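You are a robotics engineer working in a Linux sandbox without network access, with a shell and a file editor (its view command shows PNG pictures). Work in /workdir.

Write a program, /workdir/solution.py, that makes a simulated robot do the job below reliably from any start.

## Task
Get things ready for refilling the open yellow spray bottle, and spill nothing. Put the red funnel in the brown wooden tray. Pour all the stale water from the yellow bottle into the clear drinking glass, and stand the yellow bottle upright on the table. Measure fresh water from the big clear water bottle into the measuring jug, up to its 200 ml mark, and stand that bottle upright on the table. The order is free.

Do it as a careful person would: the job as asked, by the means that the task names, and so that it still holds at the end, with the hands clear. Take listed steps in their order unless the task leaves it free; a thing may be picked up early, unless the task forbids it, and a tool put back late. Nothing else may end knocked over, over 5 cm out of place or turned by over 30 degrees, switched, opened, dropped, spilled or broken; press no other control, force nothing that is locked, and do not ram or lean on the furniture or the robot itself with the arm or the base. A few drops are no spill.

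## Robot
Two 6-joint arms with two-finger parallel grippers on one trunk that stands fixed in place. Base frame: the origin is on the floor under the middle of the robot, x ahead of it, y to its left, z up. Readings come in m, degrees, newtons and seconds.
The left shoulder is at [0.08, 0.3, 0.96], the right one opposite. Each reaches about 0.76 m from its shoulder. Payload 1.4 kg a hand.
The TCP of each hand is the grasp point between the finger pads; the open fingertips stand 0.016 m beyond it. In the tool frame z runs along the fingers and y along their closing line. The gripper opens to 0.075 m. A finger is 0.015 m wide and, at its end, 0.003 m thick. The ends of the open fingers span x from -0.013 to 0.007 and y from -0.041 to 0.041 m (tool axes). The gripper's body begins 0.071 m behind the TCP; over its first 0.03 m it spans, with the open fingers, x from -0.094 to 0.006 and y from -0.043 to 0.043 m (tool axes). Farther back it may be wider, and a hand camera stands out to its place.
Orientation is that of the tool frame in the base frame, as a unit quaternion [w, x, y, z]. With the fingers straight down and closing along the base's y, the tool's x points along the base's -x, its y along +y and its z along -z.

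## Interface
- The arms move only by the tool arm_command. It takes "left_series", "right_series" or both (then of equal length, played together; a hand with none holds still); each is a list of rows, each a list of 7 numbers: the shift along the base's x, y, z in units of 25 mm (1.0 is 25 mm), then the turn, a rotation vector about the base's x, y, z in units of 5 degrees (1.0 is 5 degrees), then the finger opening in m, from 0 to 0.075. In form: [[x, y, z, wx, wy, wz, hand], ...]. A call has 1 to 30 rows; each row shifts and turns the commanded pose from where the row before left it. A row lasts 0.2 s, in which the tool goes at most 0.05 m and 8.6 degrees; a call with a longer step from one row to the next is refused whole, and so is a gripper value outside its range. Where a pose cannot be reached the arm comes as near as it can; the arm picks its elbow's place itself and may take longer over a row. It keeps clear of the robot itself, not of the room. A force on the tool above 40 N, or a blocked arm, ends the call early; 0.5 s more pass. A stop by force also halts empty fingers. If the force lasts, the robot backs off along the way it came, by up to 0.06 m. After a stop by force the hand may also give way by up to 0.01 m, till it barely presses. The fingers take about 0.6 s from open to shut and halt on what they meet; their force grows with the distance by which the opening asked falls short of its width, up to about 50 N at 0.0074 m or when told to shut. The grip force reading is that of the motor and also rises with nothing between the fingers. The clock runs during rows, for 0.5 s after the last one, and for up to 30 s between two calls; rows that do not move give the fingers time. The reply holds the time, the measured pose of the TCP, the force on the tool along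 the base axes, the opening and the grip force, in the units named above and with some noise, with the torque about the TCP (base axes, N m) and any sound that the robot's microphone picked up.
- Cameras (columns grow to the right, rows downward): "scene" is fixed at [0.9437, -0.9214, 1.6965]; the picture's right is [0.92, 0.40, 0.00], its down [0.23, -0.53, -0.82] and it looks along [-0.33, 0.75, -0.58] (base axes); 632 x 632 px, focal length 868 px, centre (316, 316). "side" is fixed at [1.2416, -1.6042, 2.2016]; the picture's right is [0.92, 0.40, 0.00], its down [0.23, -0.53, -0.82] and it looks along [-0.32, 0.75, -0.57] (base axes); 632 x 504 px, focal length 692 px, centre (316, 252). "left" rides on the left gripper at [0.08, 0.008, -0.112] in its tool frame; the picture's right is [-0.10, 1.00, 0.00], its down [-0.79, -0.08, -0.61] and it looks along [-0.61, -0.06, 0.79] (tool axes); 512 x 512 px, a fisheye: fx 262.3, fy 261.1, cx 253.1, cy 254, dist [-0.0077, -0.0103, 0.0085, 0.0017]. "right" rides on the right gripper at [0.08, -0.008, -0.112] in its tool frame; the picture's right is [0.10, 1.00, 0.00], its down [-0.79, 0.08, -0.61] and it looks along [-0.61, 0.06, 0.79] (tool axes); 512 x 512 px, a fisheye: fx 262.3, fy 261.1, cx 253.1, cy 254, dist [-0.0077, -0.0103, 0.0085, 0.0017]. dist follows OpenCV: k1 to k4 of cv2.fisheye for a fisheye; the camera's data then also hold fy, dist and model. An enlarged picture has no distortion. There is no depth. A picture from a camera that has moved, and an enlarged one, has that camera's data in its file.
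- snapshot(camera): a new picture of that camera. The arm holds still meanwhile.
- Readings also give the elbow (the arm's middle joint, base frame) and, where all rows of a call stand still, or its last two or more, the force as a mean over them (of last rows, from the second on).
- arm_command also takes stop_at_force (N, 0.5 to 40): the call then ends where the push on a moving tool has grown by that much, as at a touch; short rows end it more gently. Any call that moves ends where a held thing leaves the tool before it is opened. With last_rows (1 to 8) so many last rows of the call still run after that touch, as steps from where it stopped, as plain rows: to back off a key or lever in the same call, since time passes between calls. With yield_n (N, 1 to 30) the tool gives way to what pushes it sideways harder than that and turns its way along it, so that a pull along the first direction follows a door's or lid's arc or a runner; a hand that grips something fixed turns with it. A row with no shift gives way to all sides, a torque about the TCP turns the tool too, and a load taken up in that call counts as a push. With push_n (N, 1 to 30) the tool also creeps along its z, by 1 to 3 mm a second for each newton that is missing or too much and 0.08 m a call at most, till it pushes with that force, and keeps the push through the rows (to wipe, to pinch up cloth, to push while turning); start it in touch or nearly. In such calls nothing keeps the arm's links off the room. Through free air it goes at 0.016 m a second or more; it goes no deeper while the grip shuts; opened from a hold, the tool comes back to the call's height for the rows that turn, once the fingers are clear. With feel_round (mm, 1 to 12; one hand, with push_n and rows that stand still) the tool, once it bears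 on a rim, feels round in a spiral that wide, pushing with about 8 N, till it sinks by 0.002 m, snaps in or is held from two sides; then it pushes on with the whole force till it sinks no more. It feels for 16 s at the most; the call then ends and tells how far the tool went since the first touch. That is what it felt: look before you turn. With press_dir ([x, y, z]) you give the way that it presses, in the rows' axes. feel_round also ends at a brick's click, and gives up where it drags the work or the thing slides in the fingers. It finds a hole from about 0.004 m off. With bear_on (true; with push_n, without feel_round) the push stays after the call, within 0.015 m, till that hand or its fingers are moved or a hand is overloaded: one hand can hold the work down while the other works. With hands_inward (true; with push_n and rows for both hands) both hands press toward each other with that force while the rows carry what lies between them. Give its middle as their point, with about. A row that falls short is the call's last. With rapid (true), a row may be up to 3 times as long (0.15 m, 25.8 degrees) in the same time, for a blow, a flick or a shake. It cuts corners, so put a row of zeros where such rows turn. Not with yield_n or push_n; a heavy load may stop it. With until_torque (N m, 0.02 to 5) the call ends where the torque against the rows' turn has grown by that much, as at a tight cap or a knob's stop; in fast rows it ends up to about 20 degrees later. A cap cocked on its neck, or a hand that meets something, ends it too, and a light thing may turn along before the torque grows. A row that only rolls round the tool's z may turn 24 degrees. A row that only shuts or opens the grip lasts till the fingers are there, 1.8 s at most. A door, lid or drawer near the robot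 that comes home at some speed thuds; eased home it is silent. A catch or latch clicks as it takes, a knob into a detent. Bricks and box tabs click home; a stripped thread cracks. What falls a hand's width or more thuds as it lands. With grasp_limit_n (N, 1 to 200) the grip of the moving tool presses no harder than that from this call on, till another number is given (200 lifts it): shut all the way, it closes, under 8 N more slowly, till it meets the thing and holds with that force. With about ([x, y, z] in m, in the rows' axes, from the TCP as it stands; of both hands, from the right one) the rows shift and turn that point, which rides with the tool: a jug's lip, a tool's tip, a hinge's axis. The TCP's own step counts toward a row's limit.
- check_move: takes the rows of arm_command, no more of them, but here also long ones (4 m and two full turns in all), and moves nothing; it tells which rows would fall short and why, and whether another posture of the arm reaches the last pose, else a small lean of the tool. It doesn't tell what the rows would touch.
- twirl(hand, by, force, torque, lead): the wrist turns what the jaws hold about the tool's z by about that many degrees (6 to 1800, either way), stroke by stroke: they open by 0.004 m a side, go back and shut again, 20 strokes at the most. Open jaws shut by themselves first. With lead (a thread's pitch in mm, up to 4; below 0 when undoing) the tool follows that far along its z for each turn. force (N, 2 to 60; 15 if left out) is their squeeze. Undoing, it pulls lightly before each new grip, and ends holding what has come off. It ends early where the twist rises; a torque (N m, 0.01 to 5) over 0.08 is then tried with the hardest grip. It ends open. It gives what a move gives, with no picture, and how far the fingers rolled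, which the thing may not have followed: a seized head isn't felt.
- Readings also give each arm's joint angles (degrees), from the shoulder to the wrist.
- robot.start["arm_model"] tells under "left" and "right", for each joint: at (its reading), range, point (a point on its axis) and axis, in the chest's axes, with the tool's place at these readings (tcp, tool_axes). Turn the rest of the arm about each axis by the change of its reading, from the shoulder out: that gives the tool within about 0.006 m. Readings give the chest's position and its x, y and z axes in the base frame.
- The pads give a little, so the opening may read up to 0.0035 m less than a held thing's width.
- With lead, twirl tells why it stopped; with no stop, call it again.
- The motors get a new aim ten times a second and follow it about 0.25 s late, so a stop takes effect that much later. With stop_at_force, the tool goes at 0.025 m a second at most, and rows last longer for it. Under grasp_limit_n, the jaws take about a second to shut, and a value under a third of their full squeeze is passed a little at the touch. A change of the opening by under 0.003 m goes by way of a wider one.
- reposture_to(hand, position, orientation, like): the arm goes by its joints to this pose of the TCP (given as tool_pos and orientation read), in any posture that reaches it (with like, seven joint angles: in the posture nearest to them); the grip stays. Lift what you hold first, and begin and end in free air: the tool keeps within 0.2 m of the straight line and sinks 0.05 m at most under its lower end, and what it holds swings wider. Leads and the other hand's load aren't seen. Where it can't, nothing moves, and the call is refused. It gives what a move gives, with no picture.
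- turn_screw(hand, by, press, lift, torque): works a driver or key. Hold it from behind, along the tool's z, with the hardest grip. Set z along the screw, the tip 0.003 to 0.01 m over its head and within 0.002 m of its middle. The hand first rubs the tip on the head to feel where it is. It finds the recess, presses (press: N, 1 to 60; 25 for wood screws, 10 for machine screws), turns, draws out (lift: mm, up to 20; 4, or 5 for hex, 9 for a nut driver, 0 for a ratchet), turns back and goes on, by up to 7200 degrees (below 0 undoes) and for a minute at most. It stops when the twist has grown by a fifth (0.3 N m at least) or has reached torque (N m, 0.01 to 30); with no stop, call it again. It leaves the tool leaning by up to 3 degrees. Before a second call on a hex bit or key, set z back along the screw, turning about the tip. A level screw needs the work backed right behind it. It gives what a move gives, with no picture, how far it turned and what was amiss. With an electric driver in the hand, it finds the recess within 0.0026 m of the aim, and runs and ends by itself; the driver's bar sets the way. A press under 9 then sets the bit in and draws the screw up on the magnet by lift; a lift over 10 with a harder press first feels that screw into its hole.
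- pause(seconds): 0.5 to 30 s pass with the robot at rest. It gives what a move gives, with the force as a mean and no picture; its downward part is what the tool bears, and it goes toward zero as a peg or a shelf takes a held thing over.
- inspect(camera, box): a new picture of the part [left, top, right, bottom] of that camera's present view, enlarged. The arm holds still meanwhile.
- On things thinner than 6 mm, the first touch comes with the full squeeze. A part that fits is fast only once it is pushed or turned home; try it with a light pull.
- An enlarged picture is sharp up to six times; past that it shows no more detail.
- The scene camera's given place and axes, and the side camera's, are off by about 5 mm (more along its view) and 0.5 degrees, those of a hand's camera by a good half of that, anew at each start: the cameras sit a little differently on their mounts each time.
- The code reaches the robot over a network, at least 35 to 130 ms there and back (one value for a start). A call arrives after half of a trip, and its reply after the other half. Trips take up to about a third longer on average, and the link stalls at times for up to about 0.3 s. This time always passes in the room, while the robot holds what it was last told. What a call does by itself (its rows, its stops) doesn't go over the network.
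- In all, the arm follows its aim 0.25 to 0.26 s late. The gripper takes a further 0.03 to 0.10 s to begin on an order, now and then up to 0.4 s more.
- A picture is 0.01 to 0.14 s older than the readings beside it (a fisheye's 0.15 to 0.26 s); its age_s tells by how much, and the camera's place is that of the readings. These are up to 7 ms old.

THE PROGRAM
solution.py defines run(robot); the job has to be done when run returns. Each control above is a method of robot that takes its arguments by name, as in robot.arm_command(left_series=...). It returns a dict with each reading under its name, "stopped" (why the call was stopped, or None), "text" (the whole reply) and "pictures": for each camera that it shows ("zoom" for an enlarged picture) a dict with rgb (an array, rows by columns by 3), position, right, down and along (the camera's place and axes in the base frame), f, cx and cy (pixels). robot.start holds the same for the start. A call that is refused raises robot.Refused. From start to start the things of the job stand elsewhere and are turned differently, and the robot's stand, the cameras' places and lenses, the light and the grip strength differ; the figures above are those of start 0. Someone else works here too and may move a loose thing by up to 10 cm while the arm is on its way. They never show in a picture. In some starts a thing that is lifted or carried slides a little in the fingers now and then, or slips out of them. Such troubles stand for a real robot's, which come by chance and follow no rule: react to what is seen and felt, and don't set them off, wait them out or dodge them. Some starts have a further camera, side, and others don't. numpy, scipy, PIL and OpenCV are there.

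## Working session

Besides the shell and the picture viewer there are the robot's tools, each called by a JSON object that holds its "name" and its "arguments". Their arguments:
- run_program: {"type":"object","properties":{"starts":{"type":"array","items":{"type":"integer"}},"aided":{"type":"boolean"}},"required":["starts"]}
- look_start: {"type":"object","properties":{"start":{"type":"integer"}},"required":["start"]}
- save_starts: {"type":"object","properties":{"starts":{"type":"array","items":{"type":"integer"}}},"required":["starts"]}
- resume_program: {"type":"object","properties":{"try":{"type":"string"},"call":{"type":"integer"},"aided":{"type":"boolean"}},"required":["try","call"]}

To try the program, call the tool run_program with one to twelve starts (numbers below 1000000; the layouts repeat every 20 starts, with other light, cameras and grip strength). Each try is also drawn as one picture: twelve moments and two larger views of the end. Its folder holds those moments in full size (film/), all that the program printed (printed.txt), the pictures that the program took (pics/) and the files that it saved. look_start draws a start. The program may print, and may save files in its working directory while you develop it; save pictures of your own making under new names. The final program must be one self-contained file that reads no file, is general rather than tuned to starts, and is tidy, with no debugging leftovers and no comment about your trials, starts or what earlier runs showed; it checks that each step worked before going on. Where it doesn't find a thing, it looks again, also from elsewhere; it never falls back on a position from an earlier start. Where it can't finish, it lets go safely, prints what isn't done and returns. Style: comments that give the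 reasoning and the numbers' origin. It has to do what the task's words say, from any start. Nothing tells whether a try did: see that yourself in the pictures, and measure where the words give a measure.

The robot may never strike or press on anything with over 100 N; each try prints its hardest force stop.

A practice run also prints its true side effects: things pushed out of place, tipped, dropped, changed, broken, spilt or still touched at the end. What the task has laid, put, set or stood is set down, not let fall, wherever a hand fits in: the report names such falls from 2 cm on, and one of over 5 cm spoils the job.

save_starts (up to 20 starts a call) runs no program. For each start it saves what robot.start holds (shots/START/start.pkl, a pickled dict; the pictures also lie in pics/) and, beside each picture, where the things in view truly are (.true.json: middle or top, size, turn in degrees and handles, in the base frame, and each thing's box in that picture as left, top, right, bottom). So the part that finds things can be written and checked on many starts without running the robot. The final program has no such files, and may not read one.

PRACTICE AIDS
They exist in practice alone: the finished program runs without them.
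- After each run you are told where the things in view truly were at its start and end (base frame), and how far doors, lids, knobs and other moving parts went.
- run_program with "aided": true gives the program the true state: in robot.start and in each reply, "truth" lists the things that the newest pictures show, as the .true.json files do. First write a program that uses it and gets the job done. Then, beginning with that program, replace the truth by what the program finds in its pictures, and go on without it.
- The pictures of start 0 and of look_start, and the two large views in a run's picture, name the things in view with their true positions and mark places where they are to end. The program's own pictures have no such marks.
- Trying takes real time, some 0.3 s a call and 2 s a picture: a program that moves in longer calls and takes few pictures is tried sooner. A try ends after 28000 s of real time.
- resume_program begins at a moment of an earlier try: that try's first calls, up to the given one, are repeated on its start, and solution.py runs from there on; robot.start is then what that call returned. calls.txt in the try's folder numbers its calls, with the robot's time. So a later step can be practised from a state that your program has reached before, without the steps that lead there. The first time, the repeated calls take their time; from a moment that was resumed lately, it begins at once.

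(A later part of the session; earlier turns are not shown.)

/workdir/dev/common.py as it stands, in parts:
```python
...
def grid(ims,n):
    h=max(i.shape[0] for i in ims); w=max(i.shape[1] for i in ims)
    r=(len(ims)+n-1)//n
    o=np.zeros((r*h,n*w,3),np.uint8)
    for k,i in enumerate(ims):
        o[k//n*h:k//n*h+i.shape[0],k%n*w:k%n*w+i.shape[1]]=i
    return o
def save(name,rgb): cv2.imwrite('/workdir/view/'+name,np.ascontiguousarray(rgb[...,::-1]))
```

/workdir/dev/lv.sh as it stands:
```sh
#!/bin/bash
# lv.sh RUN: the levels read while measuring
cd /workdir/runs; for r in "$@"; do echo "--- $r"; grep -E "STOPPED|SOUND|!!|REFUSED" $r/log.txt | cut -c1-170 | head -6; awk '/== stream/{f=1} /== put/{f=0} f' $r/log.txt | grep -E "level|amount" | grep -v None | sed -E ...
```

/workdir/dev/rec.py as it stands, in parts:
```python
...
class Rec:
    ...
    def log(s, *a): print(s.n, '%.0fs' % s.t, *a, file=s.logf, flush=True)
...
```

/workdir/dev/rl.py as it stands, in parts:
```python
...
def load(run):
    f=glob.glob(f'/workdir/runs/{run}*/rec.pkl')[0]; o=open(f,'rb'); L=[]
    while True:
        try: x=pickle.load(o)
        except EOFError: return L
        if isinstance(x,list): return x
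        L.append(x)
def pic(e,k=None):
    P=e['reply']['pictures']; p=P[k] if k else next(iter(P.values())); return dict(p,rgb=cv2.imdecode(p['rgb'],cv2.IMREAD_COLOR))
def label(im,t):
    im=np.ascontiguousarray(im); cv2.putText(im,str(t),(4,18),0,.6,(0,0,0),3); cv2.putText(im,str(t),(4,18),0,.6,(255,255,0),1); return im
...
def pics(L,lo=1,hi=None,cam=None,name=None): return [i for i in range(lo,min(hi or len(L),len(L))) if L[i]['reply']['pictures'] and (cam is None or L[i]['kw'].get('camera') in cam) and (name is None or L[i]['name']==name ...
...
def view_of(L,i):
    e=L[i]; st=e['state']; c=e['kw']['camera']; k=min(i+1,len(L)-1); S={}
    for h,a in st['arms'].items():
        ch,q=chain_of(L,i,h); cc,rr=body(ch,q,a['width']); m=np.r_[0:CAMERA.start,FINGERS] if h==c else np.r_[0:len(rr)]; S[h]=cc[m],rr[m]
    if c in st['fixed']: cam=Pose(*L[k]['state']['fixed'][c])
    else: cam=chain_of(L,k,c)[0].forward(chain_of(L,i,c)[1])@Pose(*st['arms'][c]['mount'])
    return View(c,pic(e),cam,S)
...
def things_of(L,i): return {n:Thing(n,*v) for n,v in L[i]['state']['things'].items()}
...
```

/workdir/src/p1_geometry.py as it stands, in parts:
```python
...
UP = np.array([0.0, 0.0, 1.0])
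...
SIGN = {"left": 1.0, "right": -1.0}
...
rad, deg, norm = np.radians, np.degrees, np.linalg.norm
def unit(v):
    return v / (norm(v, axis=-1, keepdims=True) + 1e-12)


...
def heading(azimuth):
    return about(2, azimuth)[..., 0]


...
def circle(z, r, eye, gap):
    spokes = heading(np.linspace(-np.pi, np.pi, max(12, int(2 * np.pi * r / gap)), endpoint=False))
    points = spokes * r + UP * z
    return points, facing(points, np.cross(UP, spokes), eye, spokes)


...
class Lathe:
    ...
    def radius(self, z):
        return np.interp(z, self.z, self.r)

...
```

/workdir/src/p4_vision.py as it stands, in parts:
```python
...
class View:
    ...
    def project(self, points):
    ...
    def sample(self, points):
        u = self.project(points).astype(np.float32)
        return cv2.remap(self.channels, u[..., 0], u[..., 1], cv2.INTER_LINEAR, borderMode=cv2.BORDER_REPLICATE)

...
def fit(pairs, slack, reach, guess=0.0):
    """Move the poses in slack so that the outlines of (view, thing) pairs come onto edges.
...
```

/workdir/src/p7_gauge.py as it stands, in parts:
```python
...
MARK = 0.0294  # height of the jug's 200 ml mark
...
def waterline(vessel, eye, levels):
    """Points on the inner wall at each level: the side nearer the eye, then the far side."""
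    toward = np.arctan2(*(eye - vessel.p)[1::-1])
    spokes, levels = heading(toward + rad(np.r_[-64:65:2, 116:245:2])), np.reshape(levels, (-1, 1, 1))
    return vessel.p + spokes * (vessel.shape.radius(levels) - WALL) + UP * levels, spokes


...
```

```bash
cd /workdir/runs; ../dev/lv.sh 023_* 2>&1 | cut -c1-620; grep -v "hand \|way " 023_start40/log.txt | grep -v level | cut -c1-170 | head -40
```

```text
--- 023_start40
133 144s STOPPED stopped in row 7 (right hand): the held thing left the tool; the commanded pose is now the measured one
135 146s !! arrive the yellow bottle has slipped out of the fingers 
266s 86@92.2;267s 94@92.2;268s 99@92.8;269s 109@93.4;270s 120@93.4;272s 136@93.9;273s 155@93.9;278s 168@87.0;283s 169@86.8;289s 174@87.8;295s 183@87.7;300s 188@88.2;306s 195@88.1;312s 198@87.9;312s    amount 198;

--- 023_start41
322s 86@92.8;323s 97@92.9;324s 101@93.4;325s 116@94.2;326s 143@94.2;331s 155@87.5;336s 158@87.3;342s 164@88.1;347s 172@88.6;353s 182@89.2;358s 193@89.4;364s 198@88.5;364s    amount 198;

--- 023_start42
538 422s !! review the big bottle did not stay in place 
308s 87@91.4;310s 88@92.3;310s 107@92.3;312s 113@93.2;312s 134@93.2;318s 149@85.3;323s 150@85.3;329s 150@86.3;334s 155@86.7;340s 162@87.4;345s 170@88.1;351s 181@88.6;356s 194@88.2;362s 195@87.7;367s 200@87.7;367s    amount 200;

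--- 023_start43
318s 73@91.6;319s 77@91.6;320s 87@92.5;321s 107@93.2;322s 119@93.2;322s 125@93.3;323s 153@93.4;328s 164@87.7;333s 168@87.8;338s 176@88.5;344s 186@89.0;349s 193@89.1;354s 200@88.9;354s    amount 200;

--- 023_start46
366s 69@91.7;368s 80@91.8;369s 89@92.7;370s 96@92.7;371s 115@93.3;373s 128@93.7;374s 150@93.7;379s 167@86.9;384s 169@87.3;390s 178@88.0;396s 185@88.1;402s 193@88.3;407s 196@88.1;407s    amount 196;

--- 023_start48
309s 77@91.5;310s 94@91.8;311s 97@93.2;312s 124@93.9;312s 143@93.9;318s 170@88.1;323s 186@89.1;328s 195@88.9;334s 201@88.4;334s    amount 201;

--- 023_start49
292s 86@90.5;293s 93@90.5;294s 99@91.4;295s 119@91.4;296s 129@92.2;297s 152@92.2;302s 166@85.2;307s 169@85.5;312s 175@85.9;318s 183@86.6;323s 189@86.9;328s 196@86.9;328s    amount 196;

--- 023_start53
334s 101@92.5;335s 107@93.2;336s 129@93.6;338s 147@94.3;343s 172@87.8;348s 179@87.9;354s 189@88.7;360s 197@88.7;360s    amount 197;

0 0s == prepare  wall 1
5 12s      search fun 1  new 0.82 [ -51. -201.    0.]
5 12s      search yel 1  new 0.76 [-129.  121.    0.]
5 12s      search big 1  new 0.79 [  92. -246.    0.]
5 12s      search jug 1  new 0.70 [ 50. -20.   0.]
5 12s      search gla 1  new 0.79 [-106.  -92.    0.]
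5 12s      search tra 1  new 0.78 [185. 127.   0.]
12 12s    err {} 
12 12s == take funnel wall 48
48 57s    taken left 0.0154 33.5 tilt 1.5
52 57s      load 0.91 d [ 2.6 -2.1 -0.1] tilt 1.6 > 2.5 w 0.0154
52 57s == put l fun wall 144
67 77s      load 0.83 d [ 0.4 -0.2 -0.6] tilt 0.6 > 1.3 w 0.0152
75 86s      lowered: foot 10.8 tilt 1.0
86 97s    err {} 
86 97s == take yellow bottle wall 240
129 140s    taken right 0.0602 36.7 tilt 1.1
132 140s      load 0.74 d [-1.8 -0.9 -0.5] tilt 1.1 > 1.0 w 0.0602
132 140s == pour r yel wall 324
133 144s STOPPED stopped in row 7 (right hand): the held thing left the tool; the commanded pose is now the measured one
134 146s    regain
135 146s !! arrive the yellow bottle has slipped out of the fingers 
140 154s == clear_hands  wall 343
151 164s      search yel 3 old 0.46/1.0 new 0.71 [-120.  101.    0.]
153 164s == take big bottle wall 373
190 202s    taken right 0.0648 39.0 tilt 1.3
194 202s      load 0.68 d [ 1.4 -3.1 -1. ] tilt 1.3 > 1.9 w 0.0648
194 202s == pour r big wall 474
212 214s      load 0.60 d [ 0.2  1.9 -0.8] tilt 54.7 > 54.2 w 0.0648
228 225s      load 0.62 d [-0.8  0.8 -1.2] tilt 83.0 > 83.8 w 0.0648
232 227s    gauge ['left', 'scene']
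232 227s == stream r big wall 573
340 312s    amount 198
348 319s == put r big wall 2350
375 333s      load 0.66 d [ 0.5 -2.3  3.2] tilt 0.5 > 1.4 w 0.0646
386 343s      lowered: foot 3.8 tilt 1.5
396 353s    err {} 
396 353s == clear_hands  wall 2475
408 366s == take yellow bottle wall 2506
436 395s    taken right 0.06 36.8 tilt 1.1
```

View /workdir/runs/023_start40/film.png

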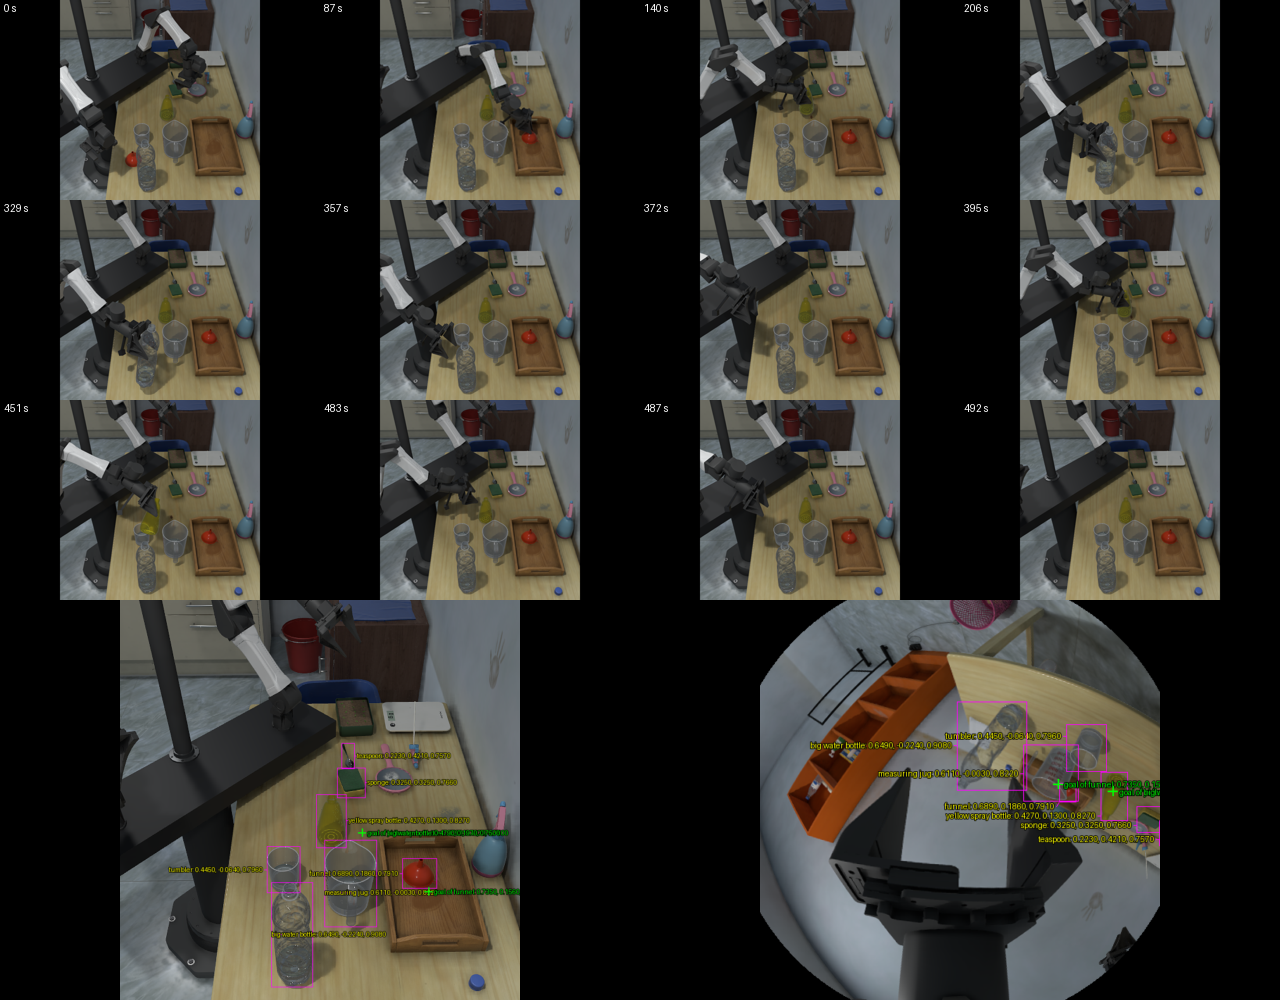

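```bash
cd /workdir/dev; cat rl.py | cut -c1-220; ls ../runs/023_start41/pics | tail -30 | tr '\n' ' '; tail -5 ../runs/023_start41/calls.txt | cut -c1-200
```

```text
from lib import *
def load(run):
    f=glob.glob(f'/workdir/runs/{run}*/rec.pkl')[0]; o=open(f,'rb'); L=[]
    while True:
        try: x=pickle.load(o)
        except EOFError: return L
        if isinstance(x,list): return x
        L.append(x)
def pic(e,k=None):
    P=e['reply']['pictures']; p=P[k] if k else next(iter(P.values())); return dict(p,rgb=cv2.imdecode(p['rgb'],cv2.IMREAD_COLOR))
def label(im,t):
    im=np.ascontiguousarray(im); cv2.putText(im,str(t),(4,18),0,.6,(0,0,0),3); cv2.putText(im,str(t),(4,18),0,.6,(255,255,0),1); return im
def show(L,idx,n,size=400,name='a.png',gain=1.):
    ims=[]
    for i in idx:
        im=pic(L[i])['rgb']; c=L[i]['kw'].get('camera')
        if c in SIGN: im=im[::-1,::-1]
        im=np.clip(im*gain,0,255).astype(np.uint8)
        ims.append(label(cv2.resize(im,(size,size*im.shape[0]//im.shape[1]),interpolation=cv2.INTER_AREA),'%d %s %s'%(i,c,L[i]['tag'])))
    save(name,grid(ims,n))
def pics(L,lo=1,hi=None,cam=None,name=None): return [i for i in range(lo,min(hi or len(L),len(L))) if L[i]['reply']['pictures'] and (cam is None or L[i]['kw'].get('camera') in cam) and (name is None or L[i]['name']==name
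def chain_of(L,i,h): a=L[i]['state']['arms'][h]; return Chain(h,np.array(a['errors'])),np.array(a['read'])
def view_of(L,i):
    e=L[i]; st=e['state']; c=e['kw']['camera']; k=min(i+1,len(L)-1); S={}
    for h,a in st['arms'].items():
        ch,q=chain_of(L,i,h); cc,rr=body(ch,q,a['width']); m=np.r_[0:CAMERA.start,FINGERS] if h==c else np.r_[0:len(rr)]; S[h]=cc[m],rr[m]
    if c in st['fixed']: cam=Pose(*L[k]['state']['fixed'][c])
    else: cam=chain_of(L,k,c)[0].forward(chain_of(L,i,c)[1])@Pose(*st['arms'][c]['mount'])
    return View(c,pic(e),cam,S)
def held_of(L,i):
    for h,a in L[i]['state']['arms'].items():
        if a['load']: ch,q=chain_of(L,i,h); t=Thing(*a['load']); return t.at(ch.forward(q)@t)
def things_of(L,i): return {n:Thing(n,*v) for n,v in L[i]['state']['things'].items()}
def times(run,L):
    T=[float(l.split()[1]) for l in open(glob.glob(f'/workdir/runs/{run}*/calls.txt')[0])]; return [0]+T[-(len(L)-1):]
448_zoom.json 448_zoom.png 461_left.json 461_left.png 471_left.json 471_left.png 472_scene.json 472_scene.png 474_scene.json 474_scene.png 475_left.json 475_left.png 476_right.json 476_right.png 478_scene.json 478_scene.png 479_left.json 479_left.png 480_right.json 480_right.png 482_scene.json 482_scene.png 484_scene.json 484_scene.png 486_scene.json 486_scene.png 488_scene.json 488_scene.png 490_scene.json 490_scene.png 459 415.3 s snapshot
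460 417.4 s arm_command
461 417.4 s snapshot
462 419.9 s arm_command
463 420.0 s snapshot
```

```bash
cd /workdir/dev; export OMP_NUM_THREADS=1; cat > ck1.py <<'E'
from rl import *
import sys
ims=[]
for run in sys.argv[1:]:
    L=load(run); I=[i for i in pics(L,name='inspect') if L[i]['tag'].startswith('stream')]
    last={}
    for i in I[-4:]: last[L[i]['kw']['camera']]=i
    hand=[c for c in last if c in SIGN]; i=last[hand[0]] if hand else I[-1]
    v=view_of(L,i); jug=things_of(L,i)['jug']
    fit([(v,jug)],{v.camera:[.003]*3+[.01]*3},.004)
    # rectify: a virtual upright camera at the same eye
    eye=v.camera.p; c=jug.p+UP*.04; z=unit(c-eye); x=unit(np.cross(z,UP)); y=np.cross(z,x)
    gx,gy=np.meshgrid(np.linspace(-.065,.065,480),np.linspace(-.05,.06,400))
    u=v.project(c+gx[...,None]*x+gy[...,None]*y).astype(np.float32)
    im=cv2.remap(v.lens['rgb'],u[...,0],u[...,1],cv2.INTER_CUBIC).astype(float)
    lo,hi=np.percentile(im,(1,99.5)); im=np.clip((im-lo)/(hi-lo)*255,0,255).astype(np.uint8)
    P=waterline(jug,eye,MARK)[0][0][[0,8,24,40,56,64]]; d=P-eye; d=d/(d@z)[:,None]*norm(c-eye)
    for a,b in zip(d@x,d@y): cv2.circle(im,(int((a+.065)/.13*479),int((b+.05)/.11*399)),2,(0,255,0),-1)
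    ims.append(label(im,run+' '+L[i]['kw']['camera']))
save('a.png',grid(ims,4 if len(ims)>6 else 3))
E
python ck1.py $(cd ../runs; ls -d 023_*); ls ../view | head -3
```

```text
a.png
b.png
c.png
```

View /workdir/view/a.png

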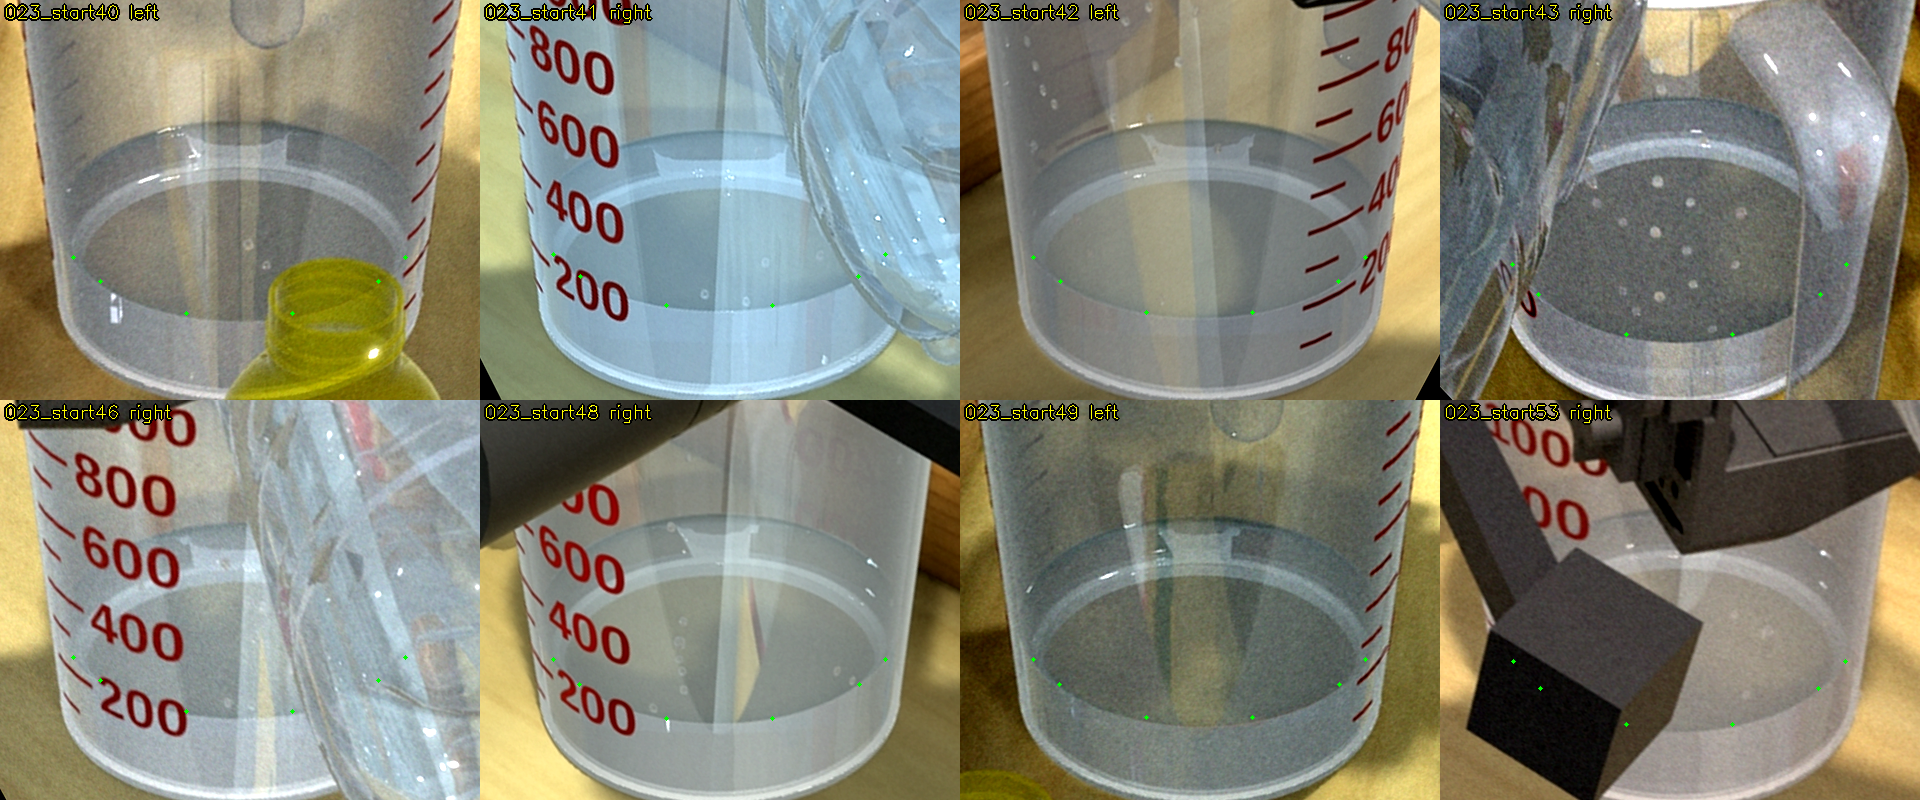

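```bash
cd /workdir/dev; export OMP_NUM_THREADS=1; cat > ck2.py <<'E'
from rl import *
import sys
ims=[]; ym=[]
for run in sys.argv[1:]:
    L=load(run); I=[i for i in pics(L,name='inspect') if L[i]['tag'].startswith('stream')]
    out=[]
    for i in I[-3:]:
        if L[i]['kw']['camera'] not in SIGN: continue
        v=view_of(L,i); jug=things_of(L,i)['jug']; fit([(v,jug)],{v.camera:[.003]*3+[.01]*3},.004)
        eye=v.camera.p; t=np.arctan2(*(eye-jug.p)[1::-1]); a=t+rad(np.arange(-70,70,.5)); z=np.arange(.008,.07,.0001)
        P=jug.p+heading(a)[None]*jug.shape.radius(z)[:,None,None]+UP*z[:,None,None]
        red=v.sample(P)[...,2]; m=red-np.median(red)>.3
        # columns where the red forms only thin runs are ticks
        zs=[]
        for c in range(m.shape[1]):
            d=np.diff(np.r_[0,m[:,c].astype(int),0]); b,e=np.flatnonzero(d>0),np.flatnonzero(d<0)
            if len(b)>=4 and (e-b).max()<25: zs+=[z[(x+y)//2] for x,y in zip(b,e) if .026<z[(x+y)//2]<.033]
        out.append((len(zs),round(np.median(zs)*1000,1) if zs else None))
    lv=[l.split()[3] for l in open(f'/workdir/runs/{run}/log.txt') if ' level ' in l and 'mm' in l]
    gl=[]; f=0
    for l in open(f'/workdir/runs/{run}/log.txt'):
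        if '==' in l: f='empty' in l
        if f and ' level ' in l: gl.append(l.split()[3]+'@'+l.split()[-1])
    print(run,'tick',out,'glass',gl)
    I=[i for i in pics(L,name='inspect') if L[i]['tag'].startswith('empty')]; hand=[i for i in I[-2:] if L[i]['kw']['camera'] in SIGN]; i=(hand or I)[-1]
    im=pic(L[i])['rgb']; im=im[::-1,::-1] if hand else im
    ym.append(label(cv2.resize(np.ascontiguousarray(im),(400,400),interpolation=cv2.INTER_AREA),run))
save('a.png',grid(ym,4))
E
python ck2.py $(cd ../runs; ls -d 023_*)
```

```text
023_start40 tick [(9, np.float64(28.1))] glass ['29.5@130.0', '29.5@130.0']
023_start41 tick [(0, None)] glass ['28.8@129.6', '28.8@129.6']
023_start42 tick [(22, np.float64(28.5))] glass ['29.6@130.3', '29.6@130.3']
023_start43 tick [(0, None), (0, None), (0, None)] glass ['29.3@130.4', '29.3@130.4']
023_start46 tick [(1, np.float64(28.1)), (2, np.float64(28.3))] glass ['29.0@129.8', '29.1@129.8']
023_start48 tick [(7, np.float64(32.8)), (7, np.float64(32.8)), (7, np.float64(32.8))] glass ['29.3@130.4', '29.3@130.4']
023_start49 tick [(10, np.float64(27.9))] glass ['29.6@129.8', '29.7@129.8']
023_start53 tick [(0, None)] glass ['29.2@130.0', '29.3@130.0']
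```

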